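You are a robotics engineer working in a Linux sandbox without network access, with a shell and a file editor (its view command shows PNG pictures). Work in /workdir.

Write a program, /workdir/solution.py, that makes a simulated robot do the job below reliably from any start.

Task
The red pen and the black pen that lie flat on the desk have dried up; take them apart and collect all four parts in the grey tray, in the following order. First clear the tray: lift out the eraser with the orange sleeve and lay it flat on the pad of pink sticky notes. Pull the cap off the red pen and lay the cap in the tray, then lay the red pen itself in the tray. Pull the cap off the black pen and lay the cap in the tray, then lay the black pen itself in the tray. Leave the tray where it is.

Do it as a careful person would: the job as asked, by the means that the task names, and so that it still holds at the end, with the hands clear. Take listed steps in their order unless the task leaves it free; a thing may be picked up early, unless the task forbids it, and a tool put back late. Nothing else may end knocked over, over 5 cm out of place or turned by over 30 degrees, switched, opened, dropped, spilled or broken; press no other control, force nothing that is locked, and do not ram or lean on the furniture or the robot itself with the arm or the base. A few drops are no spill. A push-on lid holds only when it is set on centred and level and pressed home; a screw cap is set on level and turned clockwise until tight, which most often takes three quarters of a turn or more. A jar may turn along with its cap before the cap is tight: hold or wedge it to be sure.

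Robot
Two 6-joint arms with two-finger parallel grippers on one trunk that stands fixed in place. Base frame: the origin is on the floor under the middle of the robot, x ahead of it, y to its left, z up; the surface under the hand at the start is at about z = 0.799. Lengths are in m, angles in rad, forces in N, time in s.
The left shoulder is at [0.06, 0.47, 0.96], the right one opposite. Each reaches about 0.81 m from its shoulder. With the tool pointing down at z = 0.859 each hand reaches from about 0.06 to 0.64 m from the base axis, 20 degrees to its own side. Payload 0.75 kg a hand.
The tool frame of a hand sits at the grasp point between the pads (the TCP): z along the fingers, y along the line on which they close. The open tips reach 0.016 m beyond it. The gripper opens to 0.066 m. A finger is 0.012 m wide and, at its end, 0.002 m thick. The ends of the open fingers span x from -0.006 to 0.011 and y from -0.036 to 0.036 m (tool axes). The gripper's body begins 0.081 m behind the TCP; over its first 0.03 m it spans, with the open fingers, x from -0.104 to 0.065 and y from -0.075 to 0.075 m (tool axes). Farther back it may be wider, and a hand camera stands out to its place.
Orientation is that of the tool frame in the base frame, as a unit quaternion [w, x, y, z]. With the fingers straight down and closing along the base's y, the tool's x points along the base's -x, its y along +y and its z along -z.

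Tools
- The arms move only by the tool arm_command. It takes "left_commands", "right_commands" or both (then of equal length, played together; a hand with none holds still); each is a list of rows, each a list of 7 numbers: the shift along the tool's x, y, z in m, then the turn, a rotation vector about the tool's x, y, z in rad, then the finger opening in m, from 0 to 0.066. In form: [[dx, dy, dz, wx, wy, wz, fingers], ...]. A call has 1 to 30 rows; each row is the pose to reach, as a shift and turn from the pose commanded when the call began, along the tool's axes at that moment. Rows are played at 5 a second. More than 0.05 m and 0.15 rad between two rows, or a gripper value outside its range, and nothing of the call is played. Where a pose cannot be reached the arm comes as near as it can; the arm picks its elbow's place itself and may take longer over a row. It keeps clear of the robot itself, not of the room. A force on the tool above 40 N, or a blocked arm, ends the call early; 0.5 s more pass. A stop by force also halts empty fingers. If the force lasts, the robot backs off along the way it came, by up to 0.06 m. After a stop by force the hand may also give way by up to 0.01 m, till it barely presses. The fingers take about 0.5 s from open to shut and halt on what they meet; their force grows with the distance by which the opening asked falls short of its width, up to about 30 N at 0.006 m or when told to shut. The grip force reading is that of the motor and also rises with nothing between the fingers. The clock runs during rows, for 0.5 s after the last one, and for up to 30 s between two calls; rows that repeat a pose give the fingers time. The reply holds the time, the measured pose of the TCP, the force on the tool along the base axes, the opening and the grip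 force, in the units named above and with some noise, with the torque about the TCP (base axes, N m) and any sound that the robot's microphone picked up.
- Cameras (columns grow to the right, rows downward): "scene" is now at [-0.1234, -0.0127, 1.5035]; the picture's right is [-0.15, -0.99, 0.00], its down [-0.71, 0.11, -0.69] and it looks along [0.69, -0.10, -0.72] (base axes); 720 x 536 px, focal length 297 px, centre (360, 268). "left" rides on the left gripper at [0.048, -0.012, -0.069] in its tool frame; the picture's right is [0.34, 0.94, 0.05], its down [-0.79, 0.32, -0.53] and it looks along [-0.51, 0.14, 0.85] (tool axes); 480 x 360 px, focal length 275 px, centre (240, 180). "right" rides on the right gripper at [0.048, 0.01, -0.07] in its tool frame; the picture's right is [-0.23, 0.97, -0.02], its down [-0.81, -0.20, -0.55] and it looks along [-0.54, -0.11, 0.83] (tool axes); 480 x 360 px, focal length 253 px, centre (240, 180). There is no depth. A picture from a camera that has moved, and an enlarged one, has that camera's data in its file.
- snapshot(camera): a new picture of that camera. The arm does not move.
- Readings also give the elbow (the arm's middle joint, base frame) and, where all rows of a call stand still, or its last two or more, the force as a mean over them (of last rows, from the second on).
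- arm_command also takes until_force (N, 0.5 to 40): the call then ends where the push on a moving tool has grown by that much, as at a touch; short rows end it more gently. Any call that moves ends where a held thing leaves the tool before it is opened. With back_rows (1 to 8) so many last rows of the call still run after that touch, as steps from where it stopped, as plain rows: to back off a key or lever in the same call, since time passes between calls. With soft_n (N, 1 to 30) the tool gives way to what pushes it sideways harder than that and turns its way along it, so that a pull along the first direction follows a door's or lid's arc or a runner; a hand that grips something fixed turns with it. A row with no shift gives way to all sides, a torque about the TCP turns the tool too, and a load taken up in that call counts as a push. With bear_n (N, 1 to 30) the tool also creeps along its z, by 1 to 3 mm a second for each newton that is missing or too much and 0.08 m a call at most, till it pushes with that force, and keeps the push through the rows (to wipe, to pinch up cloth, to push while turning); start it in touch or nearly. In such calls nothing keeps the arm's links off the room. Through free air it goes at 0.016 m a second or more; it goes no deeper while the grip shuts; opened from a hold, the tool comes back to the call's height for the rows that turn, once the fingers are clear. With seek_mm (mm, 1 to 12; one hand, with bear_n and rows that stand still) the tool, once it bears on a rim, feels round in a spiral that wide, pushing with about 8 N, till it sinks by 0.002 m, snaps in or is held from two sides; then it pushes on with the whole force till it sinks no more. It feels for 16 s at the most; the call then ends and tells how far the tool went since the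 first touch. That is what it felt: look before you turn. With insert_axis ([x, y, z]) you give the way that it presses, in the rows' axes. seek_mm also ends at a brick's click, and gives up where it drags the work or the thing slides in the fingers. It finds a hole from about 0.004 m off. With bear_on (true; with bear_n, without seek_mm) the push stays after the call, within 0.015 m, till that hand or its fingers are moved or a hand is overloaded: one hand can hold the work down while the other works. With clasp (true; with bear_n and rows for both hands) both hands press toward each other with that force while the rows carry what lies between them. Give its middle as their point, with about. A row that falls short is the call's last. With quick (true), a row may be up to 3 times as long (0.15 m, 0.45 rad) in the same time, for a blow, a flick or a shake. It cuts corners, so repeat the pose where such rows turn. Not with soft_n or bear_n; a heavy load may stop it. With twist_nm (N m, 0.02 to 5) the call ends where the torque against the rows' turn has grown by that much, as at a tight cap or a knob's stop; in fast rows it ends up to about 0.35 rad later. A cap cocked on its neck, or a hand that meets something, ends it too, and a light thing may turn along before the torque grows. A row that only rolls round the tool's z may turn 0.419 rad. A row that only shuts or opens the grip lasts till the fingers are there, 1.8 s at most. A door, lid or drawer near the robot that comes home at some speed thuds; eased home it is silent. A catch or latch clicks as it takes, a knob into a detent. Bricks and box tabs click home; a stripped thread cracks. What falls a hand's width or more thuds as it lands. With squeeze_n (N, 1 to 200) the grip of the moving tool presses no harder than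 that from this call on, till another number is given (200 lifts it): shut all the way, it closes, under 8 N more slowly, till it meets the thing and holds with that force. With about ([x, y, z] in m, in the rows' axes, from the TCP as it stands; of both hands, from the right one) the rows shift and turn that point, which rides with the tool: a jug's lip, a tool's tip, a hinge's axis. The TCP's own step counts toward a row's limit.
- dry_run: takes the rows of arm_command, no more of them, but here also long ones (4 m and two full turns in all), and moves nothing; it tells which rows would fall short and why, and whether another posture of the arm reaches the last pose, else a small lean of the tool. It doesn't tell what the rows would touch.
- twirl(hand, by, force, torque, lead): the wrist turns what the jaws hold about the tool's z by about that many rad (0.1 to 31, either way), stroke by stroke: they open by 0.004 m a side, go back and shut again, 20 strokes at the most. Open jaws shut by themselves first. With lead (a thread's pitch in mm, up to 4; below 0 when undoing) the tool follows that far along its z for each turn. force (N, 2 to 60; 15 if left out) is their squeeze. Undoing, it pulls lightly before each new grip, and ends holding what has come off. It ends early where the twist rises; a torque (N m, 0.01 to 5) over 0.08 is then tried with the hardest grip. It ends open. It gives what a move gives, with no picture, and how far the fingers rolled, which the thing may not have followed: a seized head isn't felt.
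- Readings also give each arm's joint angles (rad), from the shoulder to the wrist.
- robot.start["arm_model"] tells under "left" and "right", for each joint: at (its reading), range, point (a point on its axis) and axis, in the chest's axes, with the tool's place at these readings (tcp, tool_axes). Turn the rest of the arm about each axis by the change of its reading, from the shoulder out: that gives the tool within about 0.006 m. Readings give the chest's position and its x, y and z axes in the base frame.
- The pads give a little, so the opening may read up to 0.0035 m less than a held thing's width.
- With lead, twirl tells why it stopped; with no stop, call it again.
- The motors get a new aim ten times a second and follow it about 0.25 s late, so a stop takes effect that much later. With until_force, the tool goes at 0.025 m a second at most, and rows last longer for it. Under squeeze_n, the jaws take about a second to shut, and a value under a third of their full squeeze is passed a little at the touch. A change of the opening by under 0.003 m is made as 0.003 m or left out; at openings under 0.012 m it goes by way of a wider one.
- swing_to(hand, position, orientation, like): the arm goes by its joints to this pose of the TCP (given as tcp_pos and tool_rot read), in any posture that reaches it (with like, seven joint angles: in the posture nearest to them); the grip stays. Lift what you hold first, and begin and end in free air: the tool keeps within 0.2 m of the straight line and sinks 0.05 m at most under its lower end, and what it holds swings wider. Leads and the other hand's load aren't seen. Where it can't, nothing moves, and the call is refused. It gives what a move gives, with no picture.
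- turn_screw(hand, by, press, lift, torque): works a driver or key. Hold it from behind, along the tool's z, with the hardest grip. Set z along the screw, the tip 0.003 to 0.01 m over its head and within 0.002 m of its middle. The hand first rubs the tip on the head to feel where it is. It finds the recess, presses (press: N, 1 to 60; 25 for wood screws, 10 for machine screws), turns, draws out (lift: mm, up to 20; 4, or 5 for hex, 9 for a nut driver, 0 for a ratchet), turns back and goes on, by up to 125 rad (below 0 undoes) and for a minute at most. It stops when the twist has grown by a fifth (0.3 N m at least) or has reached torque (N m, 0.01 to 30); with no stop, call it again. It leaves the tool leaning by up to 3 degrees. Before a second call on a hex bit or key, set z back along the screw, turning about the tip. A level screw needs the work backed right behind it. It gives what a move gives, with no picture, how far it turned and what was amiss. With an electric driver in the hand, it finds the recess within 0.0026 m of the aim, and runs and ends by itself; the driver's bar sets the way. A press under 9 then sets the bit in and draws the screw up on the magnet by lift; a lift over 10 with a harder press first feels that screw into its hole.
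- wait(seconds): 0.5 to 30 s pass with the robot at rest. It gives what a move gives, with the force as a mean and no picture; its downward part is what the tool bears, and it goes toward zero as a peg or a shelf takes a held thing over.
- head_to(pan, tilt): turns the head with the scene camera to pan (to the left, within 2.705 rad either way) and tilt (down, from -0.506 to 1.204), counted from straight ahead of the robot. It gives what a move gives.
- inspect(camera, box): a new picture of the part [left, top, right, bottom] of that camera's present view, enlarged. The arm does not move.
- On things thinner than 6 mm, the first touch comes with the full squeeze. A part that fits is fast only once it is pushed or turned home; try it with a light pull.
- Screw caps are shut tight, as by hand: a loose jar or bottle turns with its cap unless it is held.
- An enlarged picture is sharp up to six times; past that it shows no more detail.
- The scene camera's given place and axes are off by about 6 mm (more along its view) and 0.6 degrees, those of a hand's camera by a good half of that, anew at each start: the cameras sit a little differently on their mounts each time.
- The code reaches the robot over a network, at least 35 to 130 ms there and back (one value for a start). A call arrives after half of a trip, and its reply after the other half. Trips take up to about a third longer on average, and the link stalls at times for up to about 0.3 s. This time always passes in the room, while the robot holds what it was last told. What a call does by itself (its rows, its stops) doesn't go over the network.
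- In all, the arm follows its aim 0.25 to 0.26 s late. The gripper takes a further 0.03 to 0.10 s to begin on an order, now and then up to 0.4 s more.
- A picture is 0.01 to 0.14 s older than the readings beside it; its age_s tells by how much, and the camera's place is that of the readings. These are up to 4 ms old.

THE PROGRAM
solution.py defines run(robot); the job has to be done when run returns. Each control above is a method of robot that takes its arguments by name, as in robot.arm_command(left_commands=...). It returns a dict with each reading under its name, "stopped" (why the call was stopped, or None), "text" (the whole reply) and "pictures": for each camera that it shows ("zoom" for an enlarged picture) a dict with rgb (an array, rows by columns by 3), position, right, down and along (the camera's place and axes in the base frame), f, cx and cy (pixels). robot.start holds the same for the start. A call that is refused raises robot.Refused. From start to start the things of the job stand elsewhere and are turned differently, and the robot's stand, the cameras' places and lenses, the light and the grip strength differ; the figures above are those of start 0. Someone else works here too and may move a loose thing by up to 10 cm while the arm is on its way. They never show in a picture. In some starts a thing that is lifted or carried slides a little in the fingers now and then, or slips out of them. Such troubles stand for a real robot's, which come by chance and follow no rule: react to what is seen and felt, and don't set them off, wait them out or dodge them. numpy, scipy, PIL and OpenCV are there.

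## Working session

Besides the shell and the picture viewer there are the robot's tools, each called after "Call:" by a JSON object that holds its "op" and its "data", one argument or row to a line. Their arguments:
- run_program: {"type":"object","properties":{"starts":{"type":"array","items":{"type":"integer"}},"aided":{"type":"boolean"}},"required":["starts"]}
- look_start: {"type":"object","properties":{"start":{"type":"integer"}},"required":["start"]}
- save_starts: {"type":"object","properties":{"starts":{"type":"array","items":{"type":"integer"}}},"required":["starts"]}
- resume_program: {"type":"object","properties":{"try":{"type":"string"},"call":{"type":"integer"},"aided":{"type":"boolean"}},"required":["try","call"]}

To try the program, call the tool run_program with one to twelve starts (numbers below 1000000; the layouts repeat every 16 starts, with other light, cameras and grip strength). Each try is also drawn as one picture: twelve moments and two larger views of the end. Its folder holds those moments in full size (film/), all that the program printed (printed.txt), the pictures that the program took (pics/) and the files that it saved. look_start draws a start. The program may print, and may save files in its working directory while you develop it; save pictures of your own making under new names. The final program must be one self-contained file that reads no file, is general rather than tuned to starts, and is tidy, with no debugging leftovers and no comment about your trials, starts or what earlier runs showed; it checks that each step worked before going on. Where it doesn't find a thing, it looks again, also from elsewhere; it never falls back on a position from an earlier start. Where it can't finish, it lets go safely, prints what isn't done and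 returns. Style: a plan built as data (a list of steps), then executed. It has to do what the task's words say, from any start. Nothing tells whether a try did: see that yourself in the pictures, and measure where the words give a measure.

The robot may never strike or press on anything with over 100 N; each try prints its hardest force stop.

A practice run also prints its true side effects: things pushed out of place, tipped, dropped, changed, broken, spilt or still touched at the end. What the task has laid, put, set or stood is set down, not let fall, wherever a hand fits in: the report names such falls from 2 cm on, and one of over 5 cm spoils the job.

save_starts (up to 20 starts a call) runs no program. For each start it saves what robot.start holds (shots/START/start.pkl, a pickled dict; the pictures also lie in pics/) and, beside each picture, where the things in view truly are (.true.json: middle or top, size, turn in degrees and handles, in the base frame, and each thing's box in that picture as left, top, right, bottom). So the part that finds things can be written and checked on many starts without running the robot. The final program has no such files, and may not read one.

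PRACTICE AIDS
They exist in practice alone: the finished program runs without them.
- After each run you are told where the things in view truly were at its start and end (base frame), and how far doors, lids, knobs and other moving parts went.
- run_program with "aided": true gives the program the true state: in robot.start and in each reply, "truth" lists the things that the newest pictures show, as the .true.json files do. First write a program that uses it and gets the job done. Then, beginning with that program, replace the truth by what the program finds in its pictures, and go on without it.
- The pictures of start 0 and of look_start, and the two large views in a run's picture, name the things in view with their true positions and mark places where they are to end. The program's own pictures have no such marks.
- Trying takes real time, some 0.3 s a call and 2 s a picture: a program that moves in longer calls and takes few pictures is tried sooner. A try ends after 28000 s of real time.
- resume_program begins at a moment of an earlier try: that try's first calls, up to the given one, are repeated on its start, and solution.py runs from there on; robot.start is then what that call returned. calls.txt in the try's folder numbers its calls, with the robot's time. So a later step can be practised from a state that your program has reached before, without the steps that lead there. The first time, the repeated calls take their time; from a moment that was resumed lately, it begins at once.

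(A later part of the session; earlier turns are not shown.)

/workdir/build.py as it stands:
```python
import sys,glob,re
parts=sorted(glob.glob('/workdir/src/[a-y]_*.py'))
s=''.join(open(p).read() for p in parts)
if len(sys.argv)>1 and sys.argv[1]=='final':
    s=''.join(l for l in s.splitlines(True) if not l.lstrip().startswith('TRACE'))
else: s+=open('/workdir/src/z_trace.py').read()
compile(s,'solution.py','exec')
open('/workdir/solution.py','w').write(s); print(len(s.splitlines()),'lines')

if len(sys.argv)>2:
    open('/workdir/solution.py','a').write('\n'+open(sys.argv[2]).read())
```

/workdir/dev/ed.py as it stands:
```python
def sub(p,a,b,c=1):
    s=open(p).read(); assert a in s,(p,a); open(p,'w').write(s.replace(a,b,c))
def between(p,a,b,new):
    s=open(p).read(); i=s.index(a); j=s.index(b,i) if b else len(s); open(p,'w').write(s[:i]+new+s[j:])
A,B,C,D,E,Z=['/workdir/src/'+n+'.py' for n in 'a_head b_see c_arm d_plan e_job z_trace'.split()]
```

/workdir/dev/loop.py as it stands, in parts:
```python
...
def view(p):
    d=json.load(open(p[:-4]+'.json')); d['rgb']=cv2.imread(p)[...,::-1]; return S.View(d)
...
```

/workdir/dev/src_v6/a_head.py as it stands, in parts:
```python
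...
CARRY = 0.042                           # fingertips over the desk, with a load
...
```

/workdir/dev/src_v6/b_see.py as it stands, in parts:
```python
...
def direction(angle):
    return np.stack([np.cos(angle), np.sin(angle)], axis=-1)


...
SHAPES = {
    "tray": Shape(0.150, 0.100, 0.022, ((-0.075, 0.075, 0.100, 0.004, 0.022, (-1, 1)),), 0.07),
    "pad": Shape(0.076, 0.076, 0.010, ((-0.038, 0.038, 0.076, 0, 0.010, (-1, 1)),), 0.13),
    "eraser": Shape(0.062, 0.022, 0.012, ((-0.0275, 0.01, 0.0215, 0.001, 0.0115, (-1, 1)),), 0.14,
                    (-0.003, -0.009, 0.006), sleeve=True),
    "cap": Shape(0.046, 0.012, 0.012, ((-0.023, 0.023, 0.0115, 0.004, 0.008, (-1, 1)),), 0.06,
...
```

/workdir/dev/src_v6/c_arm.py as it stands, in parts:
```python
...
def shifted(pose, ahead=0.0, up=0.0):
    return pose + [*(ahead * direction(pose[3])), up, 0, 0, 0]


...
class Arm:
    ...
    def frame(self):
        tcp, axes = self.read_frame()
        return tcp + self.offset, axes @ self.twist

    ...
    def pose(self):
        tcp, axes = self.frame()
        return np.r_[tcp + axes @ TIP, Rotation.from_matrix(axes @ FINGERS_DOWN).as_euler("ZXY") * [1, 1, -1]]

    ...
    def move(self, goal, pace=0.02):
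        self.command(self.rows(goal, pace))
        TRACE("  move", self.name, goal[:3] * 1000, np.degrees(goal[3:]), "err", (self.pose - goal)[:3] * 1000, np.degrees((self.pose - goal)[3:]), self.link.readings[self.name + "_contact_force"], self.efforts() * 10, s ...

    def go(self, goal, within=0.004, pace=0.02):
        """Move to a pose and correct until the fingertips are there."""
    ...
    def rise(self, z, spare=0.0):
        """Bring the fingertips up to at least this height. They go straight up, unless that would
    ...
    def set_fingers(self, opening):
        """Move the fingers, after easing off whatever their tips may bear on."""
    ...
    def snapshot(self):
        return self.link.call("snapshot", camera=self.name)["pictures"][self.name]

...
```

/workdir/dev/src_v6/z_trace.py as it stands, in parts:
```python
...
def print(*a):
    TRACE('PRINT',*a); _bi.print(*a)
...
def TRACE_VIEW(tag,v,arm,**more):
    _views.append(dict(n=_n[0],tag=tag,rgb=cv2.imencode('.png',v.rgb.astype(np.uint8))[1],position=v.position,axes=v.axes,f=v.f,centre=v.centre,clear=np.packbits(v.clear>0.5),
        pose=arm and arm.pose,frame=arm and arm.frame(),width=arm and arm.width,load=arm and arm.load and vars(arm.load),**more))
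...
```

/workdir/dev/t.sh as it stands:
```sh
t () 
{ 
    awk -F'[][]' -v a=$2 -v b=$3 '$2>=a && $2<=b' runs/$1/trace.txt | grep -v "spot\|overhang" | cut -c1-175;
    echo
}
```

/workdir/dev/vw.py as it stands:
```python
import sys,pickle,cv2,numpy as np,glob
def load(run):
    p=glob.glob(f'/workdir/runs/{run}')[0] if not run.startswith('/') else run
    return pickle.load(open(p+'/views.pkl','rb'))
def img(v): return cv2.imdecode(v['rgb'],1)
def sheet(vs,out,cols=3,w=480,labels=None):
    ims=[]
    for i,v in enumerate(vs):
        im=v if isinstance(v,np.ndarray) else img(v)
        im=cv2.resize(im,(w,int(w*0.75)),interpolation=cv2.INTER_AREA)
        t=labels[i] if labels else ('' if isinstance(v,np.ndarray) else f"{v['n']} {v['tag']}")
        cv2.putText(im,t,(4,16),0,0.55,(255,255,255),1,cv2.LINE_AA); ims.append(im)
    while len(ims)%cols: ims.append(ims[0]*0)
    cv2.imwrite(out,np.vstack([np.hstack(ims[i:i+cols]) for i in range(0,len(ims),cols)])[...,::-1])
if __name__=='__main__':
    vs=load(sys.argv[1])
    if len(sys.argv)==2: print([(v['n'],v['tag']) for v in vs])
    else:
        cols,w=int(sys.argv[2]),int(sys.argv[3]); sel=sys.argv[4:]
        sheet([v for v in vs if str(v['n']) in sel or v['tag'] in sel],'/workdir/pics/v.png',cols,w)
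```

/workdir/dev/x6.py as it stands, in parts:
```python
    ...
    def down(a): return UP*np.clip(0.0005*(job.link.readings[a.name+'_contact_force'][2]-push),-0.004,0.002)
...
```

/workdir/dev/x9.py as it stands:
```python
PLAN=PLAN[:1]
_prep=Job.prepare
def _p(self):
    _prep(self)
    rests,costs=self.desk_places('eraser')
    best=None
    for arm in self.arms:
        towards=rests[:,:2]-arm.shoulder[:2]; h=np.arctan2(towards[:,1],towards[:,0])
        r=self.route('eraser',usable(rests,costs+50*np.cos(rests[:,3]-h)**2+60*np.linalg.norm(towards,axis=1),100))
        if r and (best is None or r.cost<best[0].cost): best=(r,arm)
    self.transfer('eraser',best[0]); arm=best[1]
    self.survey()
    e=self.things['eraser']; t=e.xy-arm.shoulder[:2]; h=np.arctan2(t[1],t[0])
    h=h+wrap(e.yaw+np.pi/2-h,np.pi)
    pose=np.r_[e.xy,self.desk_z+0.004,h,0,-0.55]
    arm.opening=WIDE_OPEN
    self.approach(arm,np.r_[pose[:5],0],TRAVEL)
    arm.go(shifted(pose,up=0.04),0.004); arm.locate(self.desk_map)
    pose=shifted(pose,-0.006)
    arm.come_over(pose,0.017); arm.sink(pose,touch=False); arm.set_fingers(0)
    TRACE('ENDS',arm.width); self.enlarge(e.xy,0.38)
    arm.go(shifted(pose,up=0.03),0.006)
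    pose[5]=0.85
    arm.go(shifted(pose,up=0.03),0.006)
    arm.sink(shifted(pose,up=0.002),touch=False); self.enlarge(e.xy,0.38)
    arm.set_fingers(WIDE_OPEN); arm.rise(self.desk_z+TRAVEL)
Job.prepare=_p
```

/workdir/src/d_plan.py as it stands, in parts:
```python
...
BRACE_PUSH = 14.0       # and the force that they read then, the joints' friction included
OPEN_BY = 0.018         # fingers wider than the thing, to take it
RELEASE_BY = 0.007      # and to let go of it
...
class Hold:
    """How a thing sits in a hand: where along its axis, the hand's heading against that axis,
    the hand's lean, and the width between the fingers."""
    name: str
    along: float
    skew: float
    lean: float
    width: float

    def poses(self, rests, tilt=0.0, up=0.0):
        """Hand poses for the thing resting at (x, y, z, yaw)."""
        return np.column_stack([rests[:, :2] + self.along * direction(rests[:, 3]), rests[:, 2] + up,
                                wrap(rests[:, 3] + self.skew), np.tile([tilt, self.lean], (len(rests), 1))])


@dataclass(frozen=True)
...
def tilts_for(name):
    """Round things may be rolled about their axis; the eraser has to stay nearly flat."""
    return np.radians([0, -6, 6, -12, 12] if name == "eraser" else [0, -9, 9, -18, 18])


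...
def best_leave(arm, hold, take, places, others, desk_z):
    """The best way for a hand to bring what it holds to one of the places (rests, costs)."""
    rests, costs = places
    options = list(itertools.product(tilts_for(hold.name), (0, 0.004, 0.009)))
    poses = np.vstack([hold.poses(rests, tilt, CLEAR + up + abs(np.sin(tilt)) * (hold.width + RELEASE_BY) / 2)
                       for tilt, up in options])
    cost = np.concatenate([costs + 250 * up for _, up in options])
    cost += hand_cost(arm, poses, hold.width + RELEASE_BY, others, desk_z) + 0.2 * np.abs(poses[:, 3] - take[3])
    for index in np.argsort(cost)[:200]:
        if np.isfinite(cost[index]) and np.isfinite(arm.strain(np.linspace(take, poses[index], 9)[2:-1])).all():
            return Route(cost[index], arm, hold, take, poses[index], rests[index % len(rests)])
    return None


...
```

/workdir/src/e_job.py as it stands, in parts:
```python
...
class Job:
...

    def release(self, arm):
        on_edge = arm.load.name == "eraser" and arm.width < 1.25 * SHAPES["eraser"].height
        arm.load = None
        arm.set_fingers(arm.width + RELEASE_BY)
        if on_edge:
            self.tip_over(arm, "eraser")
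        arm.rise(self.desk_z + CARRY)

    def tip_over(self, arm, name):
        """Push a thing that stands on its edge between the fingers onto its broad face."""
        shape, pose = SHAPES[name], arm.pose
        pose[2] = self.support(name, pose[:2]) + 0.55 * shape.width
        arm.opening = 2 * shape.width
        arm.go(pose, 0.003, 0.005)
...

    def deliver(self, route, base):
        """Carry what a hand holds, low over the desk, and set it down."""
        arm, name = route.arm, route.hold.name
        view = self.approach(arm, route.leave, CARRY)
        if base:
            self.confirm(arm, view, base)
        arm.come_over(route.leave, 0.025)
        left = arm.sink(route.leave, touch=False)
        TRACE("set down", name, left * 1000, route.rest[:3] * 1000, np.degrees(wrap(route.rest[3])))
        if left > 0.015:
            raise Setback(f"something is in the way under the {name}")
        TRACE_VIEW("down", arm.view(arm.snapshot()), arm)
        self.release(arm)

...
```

Call:
{"op": "run_program", "data": {
  "starts": [209,1009,201],
  "aided": true
}}

```text
start 209: the program ran to its end; ended at 232 s after 200 calls; force stops 0; side effects: none; picture: runs/038_start209/film.png
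truly, at the start (base frame, m): eraser middle [0.595, -0.019, 0.813], turned 19.0 degrees; pink sticky notes middle [0.422, 0.062, 0.809], turned -59.0 degrees; red pen middle [0.452, -0.08, 0.809], turned -8.0 degrees; grey stamp tray middle [0.595, -0.019, 0.815], turned 19.0 degrees; grey stamp tray top [0.595, -0.019, 0.808], turned 19.0 degrees; black pen middle [0.381, -0.084, 0.809], turned 12.0 degrees; black pen cap middle [0.392, -0.135, 0.81], turned 12.0 degrees; red pen cap middle [0.446, -0.131, 0.81], turned -8.0 degrees; stamped sheet middle [0.618, -0.333, 0.804], its own corners [[0.518, -0.229, 0.806], [0.518, -0.441, 0.804], [0.722, -0.439, 0.807], [0.717, -0.224, 0.804]], 100% lying open; blank white sheet middle [0.574, 0.34, 0.804], its own corners [[0.49, 0.437, 0.807], [0.51, 0.228, 0.808], [0.657, 0.242, 0.804], [0.638, 0.451, 0.804]], 100% lying open; violet ink pad lid middle [0.553, -0.527, 0.816], turned to -0.0 degrees (shut 0.0, open 178.0); violet ink pad middle [0.553, -0.528, 0.809], turned -133.0 degrees
truly, at the end (base frame, m): eraser middle [0.42, 0.063, 0.824], turned -15.0 degrees; pink sticky notes middle [0.42, 0.051, 0.809], turned -59.0 degrees; red pen middle [0.452, -0.08, 0.809], turned -8.0 degrees; grey stamp tray middle [0.595, -0.02, 0.815], turned 19.0 degrees; grey stamp tray top [0.595, -0.02, 0.808], turned 19.0 degrees; black pen middle [0.381, -0.084, 0.809], turned 12.0 degrees; violet ink pad lid middle [0.553, -0.527, 0.816], turned to -0.0 degrees (shut 0.0, open 178.0); yellow slip middle [0.539, 0.568, 0.804], its own corners [[0.489, 0.644, 0.807], [0.485, 0.496, 0.804], [0.59, 0.493, 0.807], [0.594, 0.641, 0.804]], 100% lying open; violet ink pad middle [0.553, -0.528, 0.809], turned -133.0 degrees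; blank white sheet middle [0.574, 0.34, 0.804], its own corners [[0.49, 0.437, 0.807], [0.51, 0.228, 0.808], [0.657, 0.242, 0.804], [0.638, 0.451, 0.804]], 100% lying open; black pen cap middle [0.392, -0.135, 0.81], turned 12.0 degrees; stamped sheet middle [0.618, -0.333, 0.804], its own corners [[0.518, -0.229, 0.806], [0.518, -0.441, 0.804], [0.722, -0.439, 0.807], [0.717, -0.224, 0.804]], 100% lying open; red pen cap middle [0.446, -0.131, 0.81], turned -8.0 degrees; cream stamp middle [0.662, -0.591, 0.823], turned 72.0 degrees
truly, parts that move: violet ink pad lid turns from 0 (shut) to 178 (open) degrees: -0 at the start, -0 to -0 on the way, -0 at the end; red ink pad lid turns from 0 (shut) to 178 (open) degrees: -0 at the start, -0 to -0 on the way, -0 at the end
Trying to lay the eraser on the pad: the left hand did not get where it was sent
Trying to lay the eraser on the pad: the eraser does not show where it was
Done: the eraser lies on the pad and the four parts lie in the tray.

start 1009: the program ran to its end; ended at 108 s after 82 calls; force stops 0; side effects: eraser is still touched; eraser doesn't lie flat; picture: runs/038_start1009/film.png
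truly, at the start (base frame, m): eraser middle [0.595, -0.019, 0.813], turned 19.0 degrees; pink sticky notes middle [0.422, 0.062, 0.809], turned -59.0 degrees; red pen middle [0.452, -0.08, 0.809], turned -8.0 degrees; grey stamp tray middle [0.595, -0.019, 0.815], turned 19.0 degrees; grey stamp tray top [0.595, -0.019, 0.808], turned 19.0 degrees; black pen middle [0.381, -0.084, 0.809], turned 12.0 degrees; black pen cap middle [0.392, -0.135, 0.81], turned 12.0 degrees; red pen cap middle [0.446, -0.131, 0.81], turned -8.0 degrees; blank white sheet middle [0.574, 0.34, 0.804], its own corners [[0.49, 0.437, 0.807], [0.51, 0.228, 0.808], [0.657, 0.242, 0.804], [0.638, 0.451, 0.804]], 100% lying open; red ink pad lid middle [0.712, 0.286, 0.816], turned to -0.0 degrees (shut 0.0, open 178.0); red ink pad middle [0.713, 0.286, 0.809], turned -39.0 degrees; stamped sheet middle [0.618, -0.333, 0.804], its own corners [[0.518, -0.229, 0.806], [0.518, -0.441, 0.804], [0.722, -0.439, 0.807], [0.717, -0.224, 0.804]], 100% lying open
truly, at the end (base frame, m): eraser middle [0.336, 0.129, 0.848], turned 43.0 degrees; pink sticky notes middle [0.422, 0.062, 0.809], turned -59.0 degrees; red pen middle [0.452, -0.08, 0.809], turned -8.0 degrees; grey stamp tray middle [0.595, -0.02, 0.815], turned 19.0 degrees; grey stamp tray top [0.595, -0.02, 0.808], turned 19.0 degrees; black pen middle [0.381, -0.084, 0.809], turned 12.0 degrees; black pen cap middle [0.392, -0.135, 0.81], turned 12.0 degrees; red pen cap middle [0.446, -0.131, 0.81], turned -8.0 degrees; blank white sheet middle [0.574, 0.34, 0.804], its own corners [[0.49, 0.437, 0.807], [0.51, 0.228, 0.808], [0.657, 0.242, 0.804], [0.638, 0.451, 0.804]], 100% lying open; violet ink pad lid middle [0.553,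 -0.527, 0.816], turned to -0.0 degrees (shut 0.0, open 178.0); violet ink pad middle [0.553, -0.528, 0.809], turned -133.0 degrees; red ink pad lid middle [0.712, 0.286, 0.816], turned to -0.0 degrees (shut 0.0, open 178.0); red ink pad middle [0.713, 0.286, 0.809], turned -39.0 degrees; stamped sheet middle [0.618, -0.333, 0.804], its own corners [[0.518, -0.229, 0.806], [0.518, -0.441, 0.804], [0.722, -0.439, 0.807], [0.717, -0.224, 0.804]], 100% lying open
truly, parts that move: red ink pad lid turns from 0 (shut) to 178 (open) degrees: -0 at the start, -0 to -0 on the way, -0 at the end; violet ink pad lid turns from 0 (shut) to 178 (open) degrees: -0 at the start, -0 to -0 on the way, -0 at the end
the left hand did not get where it was sent
Not done: lay the eraser on the pad

start 201: the program ran to its end; ended at 153 s after 125 calls; force stops 0; side effects: none; picture: runs/038_start201/film.png
truly, at the start (base frame, m): eraser middle [0.631, -0.096, 0.808], turned 3.0 degrees; pink sticky notes middle [0.518, -0.006, 0.804], turned 95.0 degrees; red pen middle [0.495, -0.163, 0.804], turned 8.0 degrees; grey stamp tray middle [0.631, -0.096, 0.809], turned 3.0 degrees; grey stamp tray top [0.631, -0.096, 0.802], turned 3.0 degrees; black pen middle [0.44, -0.156, 0.804], turned 22.0 degrees; black pen cap middle [0.46, -0.204, 0.805], turned 22.0 degrees; red pen cap middle [0.503, -0.214, 0.805], turned 8.0 degrees; blank white sheet middle [0.592, 0.264, 0.799], its own corners [[0.505, 0.358, 0.801], [0.532, 0.15, 0.802], [0.679, 0.169, 0.798], [0.652, 0.378, 0.798]], 100% lying open; red ink pad lid middle [0.729, 0.206, 0.81], turned to -0.0 degrees (shut 0.0, open 178.0); red ink pad middle [0.729, 0.206, 0.803], turned -64.0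 degrees
truly, at the end (base frame, m): eraser middle [0.525, 0.004, 0.82], turned 140.0 degrees; pink sticky notes middle [0.52, -0.003, 0.804], turned 95.0 degrees; red pen middle [0.495, -0.163, 0.804], turned 8.0 degrees; grey stamp tray middle [0.631, -0.096, 0.809], turned 3.0 degrees; grey stamp tray top [0.631, -0.096, 0.802], turned 3.0 degrees; black pen middle [0.44, -0.156, 0.804], turned 22.0 degrees; yellow slip middle [0.549, 0.491, 0.799], its own corners [[0.496, 0.565, 0.801], [0.497, 0.417, 0.798], [0.602, 0.418, 0.802], [0.601, 0.566, 0.798]], 100% lying open; black pen cap middle [0.46, -0.204, 0.805], turned 22.0 degrees; violet ink pad lid middle [0.573, -0.612, 0.81], turned to -0.0 degrees (shut 0.0, open 178.0); violet ink pad middle [0.573, -0.613, 0.803], turned -77.0 degrees; red pen cap middle [0.503, -0.214, 0.805], turned 8.0 degrees; blank white sheet middle [0.592, 0.264, 0.799], its own corners [[0.505, 0.358, 0.801], [0.532, 0.15, 0.802], [0.679, 0.169, 0.798], [0.652, 0.378, 0.798]], 100% lying open; stamped sheet middle [0.662, -0.406, 0.799], its own corners [[0.558, -0.306, 0.801], [0.566, -0.518, 0.798], [0.77, -0.508, 0.802], [0.757, -0.294, 0.798]], 100% lying open
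truly, parts that move: red ink pad lid turns from 0 (shut) to 178 (open) degrees: -0 at the start, -0 to -0 on the way, -0 at the end; violet ink pad lid turns from 0 (shut) to 178 (open) degrees: -0 at the start, -0 to -0 on the way, -0 at the end
Done: the eraser lies on the pad and the four parts lie in the tray.
```

```bash
cd /workdir && source dev/t.sh; t 038_start209 184 196;  t 038_start201 108 120; python3 - <<'E'
import sys; sys.path.insert(0,'dev')
from vw import *
vs=[]
for r in ('038_start209','038_start201'):
    V=load(r); vs+=[v for v in V if v['tag']=='edge'][-2:]+[[v for v in V if v['tag']=='zoom'][-3]]
sheet(vs,'pics/v.png',3,420)
E
```

```text
[184]   move left [402.3  66.5 818.4] [-12.9   0.2  31.8] err [ 0.6 -0.2  1.5] [-0.1 -0.   0.3] [0.2, -2.4, 6.9] [-11.5 -12. ] 0.01
[185]   move left [402.9  66.3 818.4] [-13.1   0.1  32.1] err [ 0.3 -0.2  1.4] [ 0.1 -0.1  0.1] [0.0, -3.0, 8.2] [-13.1 -14. ] 0.01
[185] set down eraser 1.408 [405.3  64.9 815.9] -13.036
[188]   move left [403.   66.4 828. ] [-13.1   0.1  31.8] err [ 0.9 -0.8 -2.8] [ 0.  -0.3  0.3] [2.6, -4.0, -8.9] [9.7 6.6] 0.044
[189]   move left [403.   66.4 828. ] [-13.1   0.1  31.8] err [ 0.1  0.2 -0. ] [ 0.1 -0.2 -0.1] [0.1, 0.6, -10.0] [10.4 12.6] 0.044
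[191]   move left [409.4  93.7 828. ] [-13.1   0.1  31.8] err [-1.5 -0.7  1.5] [ 0.1  0.4 -0.2] [10.2, -16.9, -6.3] [  8.4 -10.7] 0.044
[193]   move left [407.8  93.  848.3] [-12.9   0.5  31.7] err [ 0.9 -1.6  0.5] [-0.3 -0.5  0.1] [-1.1, -0.3, -9.1] [ 8.8 11.4] 0.044
[194]   move left [408.7  91.4 874.3] [-13.2  -0.   31.7] err [ 0.9 -0.5  1. ] [-0.   0.   0.1] [0.3, -0.4, -10.0] [10.1 12.5] 0.044
[195]   move left [280.  470.  996.3] [-40.1   0.    0. ] err [ 0.3 -7.9 16.7] [ 0.2 -1.7  1.4] [2.4, -1.0, -8.9] [ 5.3 12.5] 0.044

[108]   move left [521.   -4.4 822.7] [-39.2   0.2  32. ] err [-0.5  0.6 -2.2] [-0.1  0.1 -0.2] [1.5, -1.6, 4.8] [-10.   -9.3] 0.01
[109]   move left [520.5  -3.8 816.5] [-39.3   0.3  31.8] err [ 0.1 -0.1  1. ] [-0.1 -0.1  0.2] [5.2, -5.7, 6.0] [-11.2 -13.7] 0.01
[110]   move left [520.6  -4.  813.5] [-39.4   0.2  32. ] err [ 0.2 -0.1 -0.1] [0. 0. 0.] [3.7, -5.6, 5.6] [-10.8 -12.7] 0.01
[111]   move left [520.8  -4.1 810.8] [-39.4   0.2  32. ] err [-0.  -0.3  0.2] [-0.1 -0.  -0.1] [4.2, -6.1, 5.7] [-10.9 -13.2] 0.01
[111] set down eraser 0.239 [517.7  -1.2 808.3] 140.439
[114]   move left [520.2  -3.2 820.4] [-39.6   0.4  31.9] err [ 0.9 -0.2 -3. ] [ 0.2  0.2 -0.4] [-3.1, 3.5, -8.8] [10.7 14.4] 0.044
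[115]   move left [520.2  -3.2 820.4] [-39.6   0.4  31.9] err [-0.1  0.4  1.6] [-0.   0.2  0.1] [20.3, -23.9, -4.8] [ 9.3 -8.3] 0.044
[117]   move left [538.1  18.4 820.4] [-39.6   0.4  31.9] err [-0.6 -0.5  0.5] [ 0.  -0.3  0.1] [16.6, -18.6, -5.6] [ 9.5 -4.8] 0.044
[119]   move left [537.5  17.9 839.5] [-39.6   0.   32. ] err [ 0.5  0.2 -2.2] [-0.  -0.1  0. ] [-2.5, 1.4, -9.3] [11.4 14.3] 0.044
[120]   move left [538.   18.  865.5] [-39.6  -0.1  32.1] err [ 1.3 -0.4 -0.3] [ 0.   0.1 -0. ] [-2.5, 1.0, -9.4] [11.4 14.3] 0.044
```

View /workdir/pics/v.png

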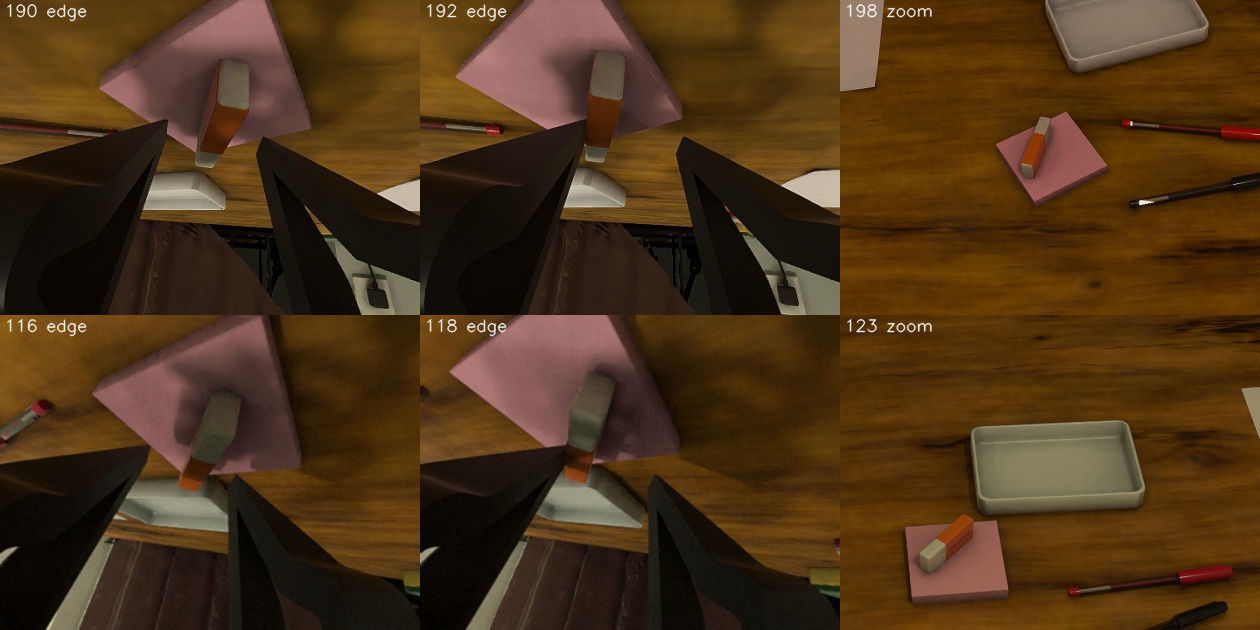

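```bash
cd /workdir && PYTHONPATH=dev python3 - <<'E'
from ed import *
between(E,'    def release(self, arm):','    def deliver(','''    def release(self, arm):
        """Let go of what has been set down. An eraser that feels narrow stands on its edge; the
        fingers then leave aslant, which tips it onto its broad face."""
        on_edge = arm.load.name == "eraser" and arm.width < 1.25 * SHAPES["eraser"].height
        arm.load = None
        arm.set_fingers(arm.width + (OPEN_BY if on_edge else RELEASE_BY))
        if on_edge:
            TRACE_VIEW("edge", arm.view(arm.snapshot()), arm)
            arm.move(arm.pose + 0.03 * np.r_[direction(arm.pose[3] + np.pi / 2), 1, 0, 0, 0], 0.005)
            TRACE_VIEW("edge", arm.view(arm.snapshot()), arm)
        arm.rise(self.desk_z + CARRY)

''')
sub('dev/x9.py','''    pose[5]=0.85
    arm.go(shifted(pose,up=0.03),0.006)''','''    pose[5]=0.85; pose=shifted(pose,0.05)
    arm.move(shifted(pose,up=0.03)); arm.move(shifted(pose,up=0.03))''')
E
python3 build.py exp dev/x9.py
```

```text
1520 lines
```

Call:
{"op": "run_program", "data": {
  "starts": [1011,1001,201],
  "aided": true
}}

```text
start 1011: the program ran to its end; ended at 147 s after 124 calls; force stops 0; side effects: none; picture: runs/039_start1011/film.png
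truly, at the start (base frame, m): eraser middle [0.586, 0.0, 0.811], turned -11.0 degrees; pink sticky notes middle [0.489, 0.169, 0.807], turned -178.0 degrees; red pen middle [0.446, -0.062, 0.807], turned 2.0 degrees; grey stamp tray middle [0.586, 0.0, 0.812], turned -11.0 degrees; grey stamp tray top [0.586, 0.0, 0.805], turned -11.0 degrees; black pen middle [0.377, -0.047, 0.807], turned -11.0 degrees; black pen cap middle [0.367, -0.098, 0.808], turned -11.0 degrees; red pen cap middle [0.449, -0.113, 0.808], turned 2.0 degrees; stamped sheet middle [0.578, -0.315, 0.802], its own corners [[0.483, -0.206, 0.804], [0.473, -0.419, 0.802], [0.677, -0.427, 0.805], [0.683, -0.212, 0.802]], 100% lying open; blank white sheet middle [0.567, 0.358, 0.802], its own corners [[0.489, 0.46, 0.804], [0.498, 0.25, 0.805], [0.645, 0.256, 0.802], [0.636, 0.466, 0.802]], 100% lying open
truly, at the end (base frame, m): eraser middle [0.492, 0.172, 0.817], turned 47.0 degrees; pink sticky notes middle [0.489, 0.169, 0.807], turned -178.0 degrees; red pen middle [0.446, -0.062, 0.807], turned 2.0 degrees; grey stamp tray middle [0.586, 0.0, 0.812], turned -11.0 degrees; grey stamp tray top [0.586, 0.0, 0.805], turned -11.0 degrees; black pen middle [0.377, -0.047, 0.807], turned -11.0 degrees; violet ink pad lid middle [0.475, -0.528, 0.813], turned to -0.0 degrees (shut 0.0, open 178.0); violet ink pad middle [0.475, -0.529, 0.806], turned -55.0 degrees; yellow slip middle [0.544, 0.588, 0.802], its own corners [[0.498, 0.666, 0.804], [0.486, 0.519, 0.802], [0.59, 0.511, 0.805], [0.602, 0.658, 0.802]], 100% lying open; blank white sheet middle [0.567, 0.358, 0.802], its own corners [[0.489, 0.46, 0.804], [0.498, 0.25, 0.805], [0.645, 0.256, 0.802], [0.636, 0.466, 0.802]], 100%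 lying open; cream stamp middle [0.618, -0.469, 0.82], turned 117.0 degrees; stamped sheet middle [0.578, -0.315, 0.802], its own corners [[0.483, -0.206, 0.804], [0.473, -0.419, 0.802], [0.677, -0.427, 0.805], [0.683, -0.212, 0.802]], 100% lying open; cream stamp cap middle [0.618, -0.469, 0.807], turned 117.0 degrees; teal stamp middle [0.621, -0.609, 0.82], turned 32.0 degrees; black pen cap middle [0.367, -0.098, 0.808], turned -11.0 degrees; red pen cap middle [0.449, -0.113, 0.808], turned 2.0 degrees
truly, parts that move: violet ink pad lid turns from 0 (shut) to 178 (open) degrees: -0 at the start, -0 to -0 on the way, -0 at the end; red ink pad lid turns from 0 (shut) to 178 (open) degrees: -0 at the start, -0 to -0 on the way, -0 at the end
Done: the eraser lies on the pad and the four parts lie in the tray.

start 1001: the program ran to its end; ended at 145 s after 126 calls; force stops 0; side effects: none; picture: runs/039_start1001/film.png
truly, at the start (base frame, m): eraser middle [0.631, -0.096, 0.808], turned 3.0 degrees; pink sticky notes middle [0.518, -0.006, 0.804], turned 95.0 degrees; red pen middle [0.495, -0.163, 0.804], turned 8.0 degrees; grey stamp tray middle [0.631, -0.096, 0.809], turned 3.0 degrees; grey stamp tray top [0.631, -0.096, 0.802], turned 3.0 degrees; black pen middle [0.44, -0.156, 0.804], turned 22.0 degrees; black pen cap middle [0.46, -0.204, 0.805], turned 22.0 degrees; red pen cap middle [0.503, -0.214, 0.805], turned 8.0 degrees; blank white sheet middle [0.592, 0.264, 0.799], its own corners [[0.505, 0.358, 0.801], [0.532, 0.15, 0.802], [0.679, 0.169, 0.798], [0.652, 0.378, 0.798]], 100% lying open; red ink pad lid middle [0.729, 0.206, 0.81], turned to -0.0 degrees (shut 0.0, open 178.0); red ink pad middle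 [0.729, 0.206, 0.803], turned -64.0 degrees
truly, at the end (base frame, m): eraser middle [0.511, 0.002, 0.82], turned 50.0 degrees; pink sticky notes middle [0.518, -0.006, 0.804], turned 95.0 degrees; red pen middle [0.495, -0.163, 0.804], turned 8.0 degrees; grey stamp tray middle [0.631, -0.096, 0.809], turned 3.0 degrees; grey stamp tray top [0.631, -0.096, 0.802], turned 3.0 degrees; black pen middle [0.44, -0.156, 0.804], turned 22.0 degrees; yellow slip middle [0.549, 0.491, 0.799], its own corners [[0.496, 0.565, 0.801], [0.497, 0.417, 0.798], [0.602, 0.418, 0.802], [0.601, 0.566, 0.798]], 100% lying open; black pen cap middle [0.46, -0.204, 0.805], turned 22.0 degrees; violet ink pad lid middle [0.573, -0.612, 0.81], turned to -0.0 degrees (shut 0.0, open 178.0); violet ink pad middle [0.573, -0.613, 0.803], turned -77.0 degrees; red pen cap middle [0.503, -0.214, 0.805], turned 8.0 degrees; blank white sheet middle [0.592, 0.264, 0.799], its own corners [[0.505, 0.358, 0.801], [0.532, 0.15, 0.802], [0.679, 0.169, 0.798], [0.652, 0.378, 0.798]], 100% lying open
truly, parts that move: red ink pad lid turns from 0 (shut) to 178 (open) degrees: -0 at the start, -0 to -0 on the way, -0 at the end; violet ink pad lid turns from 0 (shut) to 178 (open) degrees: -0 at the start, -0 to -0 on the way, -0 at the end
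Done: the eraser lies on the pad and the four parts lie in the tray.

start 201: the program ran to its end; ended at 153 s after 126 calls; force stops 0; side effects: none; picture: runs/039_start201/film.png
truly, at the start (base frame, m): eraser middle [0.631, -0.096, 0.808], turned 3.0 degrees; pink sticky notes middle [0.518, -0.006, 0.804], turned 95.0 degrees; red pen middle [0.495, -0.163, 0.804], turned 8.0 degrees; grey stamp tray middle [0.631, -0.096, 0.809], turned 3.0 degrees; grey stamp tray top [0.631, -0.096, 0.802], turned 3.0 degrees; black pen middle [0.44, -0.156, 0.804], turned 22.0 degrees; black pen cap middle [0.46, -0.204, 0.805], turned 22.0 degrees; red pen cap middle [0.503, -0.214, 0.805], turned 8.0 degrees; blank white sheet middle [0.592, 0.264, 0.799], its own corners [[0.505, 0.358, 0.801], [0.532, 0.15, 0.802], [0.679, 0.169, 0.798], [0.652, 0.378, 0.798]], 100% lying open; red ink pad lid middle [0.729, 0.206, 0.81], turned to -0.0 degrees (shut 0.0, open 178.0); red ink pad middle [0.729, 0.206, 0.803], turned -64.0 degrees
truly, at the end (base frame, m): eraser middle [0.518, -0.005, 0.815], turned -40.0 degrees; pink sticky notes middle [0.518, -0.006, 0.804], turned 95.0 degrees; red pen middle [0.495, -0.163, 0.804], turned 8.0 degrees; grey stamp tray middle [0.631, -0.096, 0.809], turned 3.0 degrees; grey stamp tray top [0.631, -0.096, 0.802], turned 3.0 degrees; black pen middle [0.44, -0.156, 0.804], turned 22.0 degrees; yellow slip middle [0.549, 0.491, 0.799], its own corners [[0.496, 0.565, 0.801], [0.497, 0.417, 0.798], [0.602, 0.418, 0.802], [0.601, 0.566, 0.798]], 100% lying open; black pen cap middle [0.46, -0.204, 0.805], turned 22.0 degrees; violet ink pad lid middle [0.573, -0.612, 0.81], turned to -0.0 degrees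 (shut 0.0, open 178.0); violet ink pad middle [0.573, -0.613, 0.803], turned -77.0 degrees; red pen cap middle [0.503, -0.214, 0.805], turned 8.0 degrees; blank white sheet middle [0.592, 0.264, 0.799], its own corners [[0.505, 0.358, 0.801], [0.532, 0.15, 0.802], [0.679, 0.169, 0.798], [0.652, 0.378, 0.798]], 100% lying open; stamped sheet middle [0.662, -0.406, 0.799], its own corners [[0.558, -0.306, 0.801], [0.566, -0.518, 0.798], [0.77, -0.508, 0.802], [0.757, -0.294, 0.798]], 100% lying open
truly, parts that move: red ink pad lid turns from 0 (shut) to 178 (open) degrees: -0 at the start, -0 to -0 on the way, -0 at the end; violet ink pad lid turns from 0 (shut) to 178 (open) degrees: -0 at the start, -0 to -0 on the way, -0 at the end
Done: the eraser lies on the pad and the four parts lie in the tray.
```

```bash
cd /workdir && source dev/t.sh; grep -h "grasped\|ENDS" runs/039*/trace.txt | cut -c1-170; t 039_start1001 112 122;  python3 - <<'E'
import sys; sys.path.insert(0,'dev')
from vw import *
vs=[]
for r in ('039_start1011','039_start1001','039_start201'):
    V=load(r); e=[v for v in V if v['tag']=='edge'][-2:]; print(r,len(e))
    if e: vs+=e+[[v for v in V if v['tag']=='zoom'][-3]]
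sheet(vs,'pics/v.png',3,420)
E
```

```text
[31] grasped Hold(name='eraser', along=-0.003, skew=0.0, lean=0.6457718232379019, width=0.02193433769550259) 0.02 32.2 2.158 [-0.3  1.2  3.2]
[66] ENDS 0.059
[102] grasped Hold(name='eraser', along=-0.003, skew=0.0, lean=0.5585053606381855, width=0.01892) 0.011 31.9 -0.583 [ 0.8 -0.1  0. ]
[32] grasped Hold(name='eraser', along=-0.003, skew=-0.13962634015954636, lean=0.7330382858376184, width=0.022976725745773124) 0.022 32.9 0.48 [ 2.  -1.6  4.1]
[67] ENDS 0.0
[101] grasped Hold(name='eraser', along=-0.003, skew=0.0, lean=0.5585053606381855, width=0.022813141701497397) 0.022 33.1 0.133 [0.6 0.3 0. ]
[36] grasped Hold(name='eraser', along=-0.003, skew=0.0, lean=0.6457718232379019, width=0.021159644796442608) 0.02 27.2 -0.567 [2.5 1.  3.7]
[71] ENDS 0.0
[104] grasped Hold(name='eraser', along=-0.003, skew=0.0, lean=0.5585053606381855, width=0.02115362298306016) 0.02 26.9 1.528 [ 0.4 -0.9 -0.2]
[112]   move right [536.3   0.4 820. ] [50.2 -0.2 31.8] err [0.  0.4 0.1] [0. 0. 0.] [5.5, 4.7, 4.7] [ -8.9 -12. ] 0.01
[113]   move right [536.3   0.8 816.1] [50.2 -0.2 31.8] err [-0.4 -0.5  0.2] [-0.2 -0.1 -0.1] [4.8, 4.3, 5.2] [ -9.8 -12.4] 0.01
[114]   move right [535.9   0.3 812.3] [50.1 -0.3 31.7] err [0.5 0.5 0.3] [-0.  -0.   0.1] [5.9, 4.3, 6.3] [-11.5 -14.5] 0.01
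[115]   move right [536.4   0.8 808.6] [50.  -0.3 31.8] err [-0.1 -0.2 -1.6] [ 0.1 -0.1 -0.2] [2.5, 1.8, 5.2] [-10.3 -10.5] 0.01
[115] set down eraser -1.54 [536.8   2.4 806. ] 50.229
[119]   move right [512.   20.7 837. ] [50.5 -0.1 31.7] err [ 0.7 -1.5 -2.5] [-0.2 -0.1 -0.3] [-1.5, -2.7, -8.2] [ 9.3 12.7] 0.028
[121]   move right [512.7  19.2 863.1] [50.3 -0.2 31.4] err [1.2 2.3 0.1] [-0.1  0.2  0.2] [-0.5, -1.9, -8.2] [ 9.4 12.2] 0.028
[122]   move right [ 280.  -470.   985.1] [40.1  0.   0. ] err [ 2.2  4.2 24.2] [-0.2  1.2  2.8] [10.6, 0.1, 4.1] [ 3.  -8.7] 0.028

039_start1011 0
039_start1001 2
039_start201 0
```

View /workdir/pics/v.png

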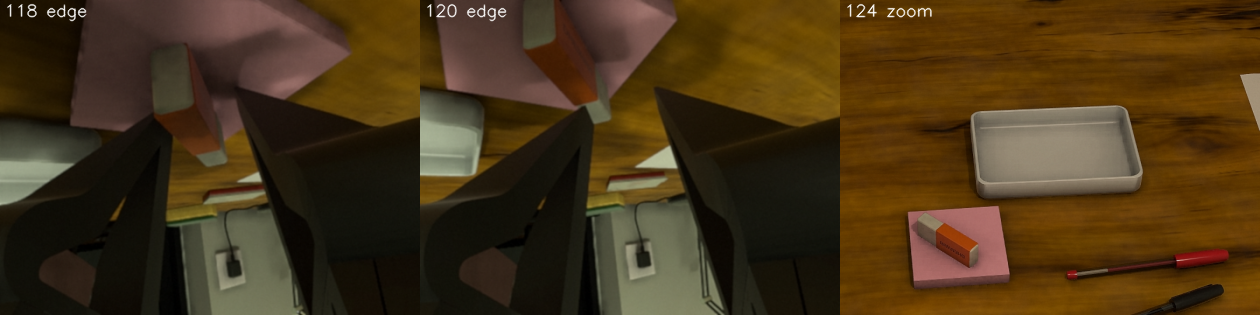

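```bash
cd /workdir && source dev/t.sh; t 039_start1001 96 111; t 039_start1011 100 120;  python3 - <<'E'
import sys; sys.path.insert(0,'dev')
from vw import *
vs=[]
for r in ('039_start1001','039_start1011'):
    V=load(r); print([(v['n'],v['tag']) for v in V if v['n']>80])
    n=[v for v in V if v['tag']=='held'][-1]['n']
    vs+=[[v for v in V if v['tag']=='check' and v['n']<n][-1]]+[v for v in V if v['n']>=n and v['tag'] in('held','down')]
sheet(vs,'pics/v.png',3,420)
E
```

```text
[96]   move right [401.9 116.  809.1] [57.9  0.  32.4] err [-0.4  0.8  1.7] [ 0.3 -0.   0.1] [3.6, 6.7, 5.9] [-11.  -13.8] 0.037
[97]   move right [402.  113.7 806.8] [58.  0. 32.] err [0.3 0.8 1.5] [ 0.3 -0.   0. ] [-0.8, 1.9, 3.8] [-8.5 -7.4] 0.037
[98]   move right [402.3 114.5 804.3] [58.3 -0.  32. ] err [ 0.2 -1.2  0.2] [-0.1 -0.1 -0.3] [2.6, 7.2, 4.7] [ -9.2 -12.1] 0.037
[99]   move right [402.5 113.3 800.4] [58.3 -0.1 31.7] err [-0.1 -0.1 -0.2] [0.  0.1 0.1] [3.2, 6.8, 6.4] [-12.  -14.7] 0.037
[100]   move right [402.3 113.2 796.2] [58.3 -0.  31.7] err [-0.6 -0.7 -1.5] [-0.1 -0.1 -0.3] [-4.5, -5.1, 5.3] [-11.5  -5.1] 0.037
[101]   move right [401.7 112.5 792.7] [58.2 -0.1 31.4] err [0.7 1.1 1.8] [0.1 0.1 0.5] [0.7, 2.0, 8.5] [-15.8 -14.8] 0.037
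[102] grasped Hold(name='eraser', along=-0.003, skew=0.0, lean=0.5585053606381855, width=0.01892) 0.011 31.9 -0.583 [ 0.8 -0.1  0. ]
[104]   move right [402.9 113.5 837.1] [58.3  0.  31.9] err [-0.2 -0.3 -6.3] [-0.   0.  -0.5] [-2.8, -3.2, -9.5] [11.4 15.2] 0.011
[105]   move right [402.9 113.5 837.1] [58.3  0.  31.9] err [-0.  -0.2  1.4] [-0.1  0.1  0.1] [14.5, 27.6, -2.2] [  6.9 -11.2] 0.011
[106]   move right [496.5 -46.  837.1] [50.2  0.  32. ] err [-1.4  3.3  7.6] [-0.1  0.7  0.4] [15.1, 14.6, -4.4] [  7.8 -10.3] 0.01
[107] align 0.79 [0.1 0.4 0.1] [-0.5  1.3  0.7] 2
[107] still there? pad 0.919 0.598 [0.  0.5]
[108]   move right [528.5  -7.6 846.5] [50.2  0.  32. ] err [-0.4 -1.8 -1.3] [-0.   0.   0.1] [-17.3, -18.2, 0.2] [-8.3 12.2] 0.01
[109]   move right [534.9   0.1 833.5] [50.2  0.  32. ] err [ 1.7  0.8 -0.7] [-0.   0.1  0.3] [-18.6, -18.4, -0.2] [-7.  12.8] 0.01
[110]   move right [536.6   0.9 828.8] [50.2  0.1 32.3] err [-0.3 -0.8 -1.6] [-0.  -0.2 -0.6] [-0.4, -2.0, 4.2] [-9.4 -6.4] 0.01
[111]   move right [536.3   0.1 823.2] [50.2 -0.2 31.7] err [-0.1  0.3  0.8] [ 0.  -0.1  0.1] [6.7, 3.9, 5.5] [-10.  -13.3] 0.01

[100]   move left [361.3 145.3 799.4] [39.5  0.2 32.1] err [0.3 0.1 1.5] [-0.2 -0.3  0.1] [2.2, -5.6, 8.9] [-13.4 -17.9] 0.041
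[101] grasped Hold(name='eraser', along=-0.003, skew=0.0, lean=0.5585053606381855, width=0.022813141701497397) 0.022 33.1 0.133 [0.6 0.3 0. ]
[103]   move left [362.1 144.1 842.8] [39.3 -0.4 32.2] err [-0.1 -0.3 -1.1] [ 0.  -0.3 -0.4] [-1.7, 3.5, -9.8] [ 8.9 15.3] 0.022
[104]   move left [461.4 137.5 842.8] [46.8  0.  32. ] err [-1.6 -0.9 -5.6] [-0.3  0.5 -0.4] [-15.0, 18.9, 0.2] [-7.5 13. ] 0.022
[105] align 0.7 [ 0.4 -0.1  0. ] [-1.3 -0.4  0.2] 14
[105] still there? pad 0.804 0.622 [0.  0.5]
[106]   move left [481.9 159.4 851.9] [46.8  0.  32. ] err [-1.7 -0.1 -1.8] [ 0.6  0.3 -0.2] [18.2, -20.4, -3.9] [  9.2 -10.8] 0.022
[107]   move left [488.7 166.7 838.9] [46.8  0.  32. ] err [ 0.5 -0.1  1.8] [-0.1  0.  -0.1] [3.4, -4.8, 5.6] [ -9.7 -12.7] 0.022
[108]   move left [489.3 166.6 836.7] [46.7  0.  31.9] err [ 0.  -0.2  0.1] [-0.2  0.2 -0.1] [3.4, -4.8, 4.5] [ -8.2 -11.2] 0.022
[109]   move left [489.3 166.4 832.8] [46.5  0.3 31.9] err [0.2 0.2 1.2] [-0.  -0.1 -0. ] [4.1, -5.1, 6.0] [-10.3 -13.8] 0.022
[110]   move left [489.5 166.5 830. ] [46.5  0.2 31.8] err [-0.3 -0.2 -0.9] [0.  0.1 0. ] [3.6, -5.6, 5.6] [ -9.8 -13.3] 0.022
[111]   move left [489.2 166.4 825.1] [46.5  0.3 31.9] err [0.2 0.5 0.5] [-0.  -0.1 -0. ] [3.1, -4.9, 6.0] [-10.6 -13.4] 0.022
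[112]   move left [489.4 166.8 821.6] [46.5  0.2 31.8] err [-0.3  0.4 -0.7] [0. 0. 0.] [3.5, -5.3, 4.9] [ -9.  -12.3] 0.022
[113]   move left [489.1 167.2 816.9] [46.5  0.2 31.8] err [0.4 0.  0.8] [0. 0. 0.] [3.7, -5.6, 5.4] [ -9.7 -13.2] 0.022
[114]   move left [489.5 167.2 813.9] [46.5  0.2 31.8] err [-0.2  0.2 -0.6] [0.1 0.2 0.1] [1.4, -2.1, 4.6] [-9.1 -9.3] 0.022
[114] set down eraser -0.579 [490.8 168.9 811.4] 46.843
[117]   move left [489.6 167.5 842.8] [46.6  0.3 32. ] err [ 0.6 -0.3 -2.1] [-0.2 -0.2 -0.1] [-2.3, 1.6, -9.2] [10.3 14. ] 0.029
[118]   move left [490.3 167.3 868.8] [46.5  0.1 31.9] err [ 0.5 -0.5 -1. ] [ 0.1 -0.   0. ] [-1.8, 2.8, -9.3] [10.1 14.5] 0.029
[119]   move left [280.  470.  990.8] [-40.1   0.    0. ] err [ 4.8 -4.8 16.8] [-0.1 -1.2  2.5] [13.9, -1.0, 4.2] [  5.  -10.1] 0.029

[(83, 'zoom'), (84, 'zoom'), (85, 'zoom'), (86, 'zoom'), (87, 'zoom'), (88, 'zoom'), (89, 'zoom'), (92, 'right'), (92, 'check'), (95, 'check'), (103, 'held'), (107, 'right'), (107, 'check'), (116, 'down'), (118, 'edge'), (120, 'edge'), (123, 'zoom'), (124, 'zoom'), (125, 'zoom'), (126, 'zoom')]
[(84, 'zoom'), (85, 'zoom'), (86, 'zoom'), (87, 'zoom'), (88, 'zoom'), (89, 'zoom'), (92, 'left'), (92, 'check'), (94, 'check'), (102, 'held'), (105, 'left'), (105, 'check'), (115, 'down'), (120, 'zoom'), (121, 'zoom'), (122, 'zoom'), (123, 'zoom'), (124, 'zoom')]
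```

View /workdir/pics/v.png

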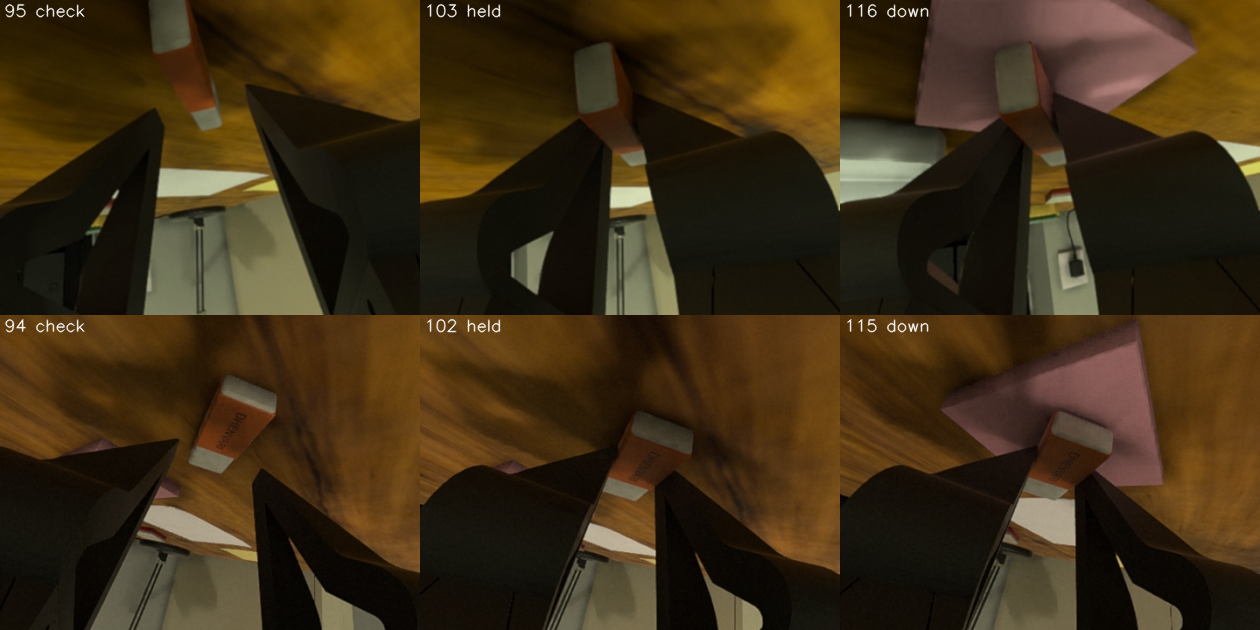

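```bash
cd /workdir && PYTHONPATH=dev python3 - <<'E'
from ed import *
between(E,'    def release(self, arm):','    def deliver(','''    def release(self, arm):
        hold, arm.load = arm.load, None
        arm.set_fingers(arm.width + RELEASE_BY)
        if hold.on_edge:    # drawn out lengthwise, the fingers let it tip onto its broad face
            TRACE_VIEW("edge", arm.view(arm.snapshot()), arm)
            arm.move(arm.pose - 0.04 * np.r_[arm.frame()[1][:, 2], 0, 0, 0], 0.005)
            TRACE_VIEW("edge", arm.view(arm.snapshot()), arm)
        arm.rise(self.desk_z + CARRY)

''')
sub(D,'''    width: float

    def poses(''','''    width: float

    @property
    def on_edge(self):
        """Whether it is the eraser and feels as narrow as when it stands on its edge."""
        return self.name == "eraser" and self.width < 1.25 * SHAPES["eraser"].height

    def poses(''')
sub(D,'''    options = list(itertools.product(tilts_for(hold.name), (0, 0.004, 0.009)))
''','''    tilts = (-TIPPING_TILT, TIPPING_TILT) if hold.on_edge else tilts_for(hold.name)
    options = list(itertools.product(tilts, (0, 0.004, 0.009)))
''')
sub(D,'''OPEN_BY = 0.018 ''','''TIPPING_TILT = 0.65     # at which an eraser that is held on its edge is set down
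OPEN_BY = 0.018 ''')
E
python3 build.py exp dev/x9.py
```

```text
1524 lines
```

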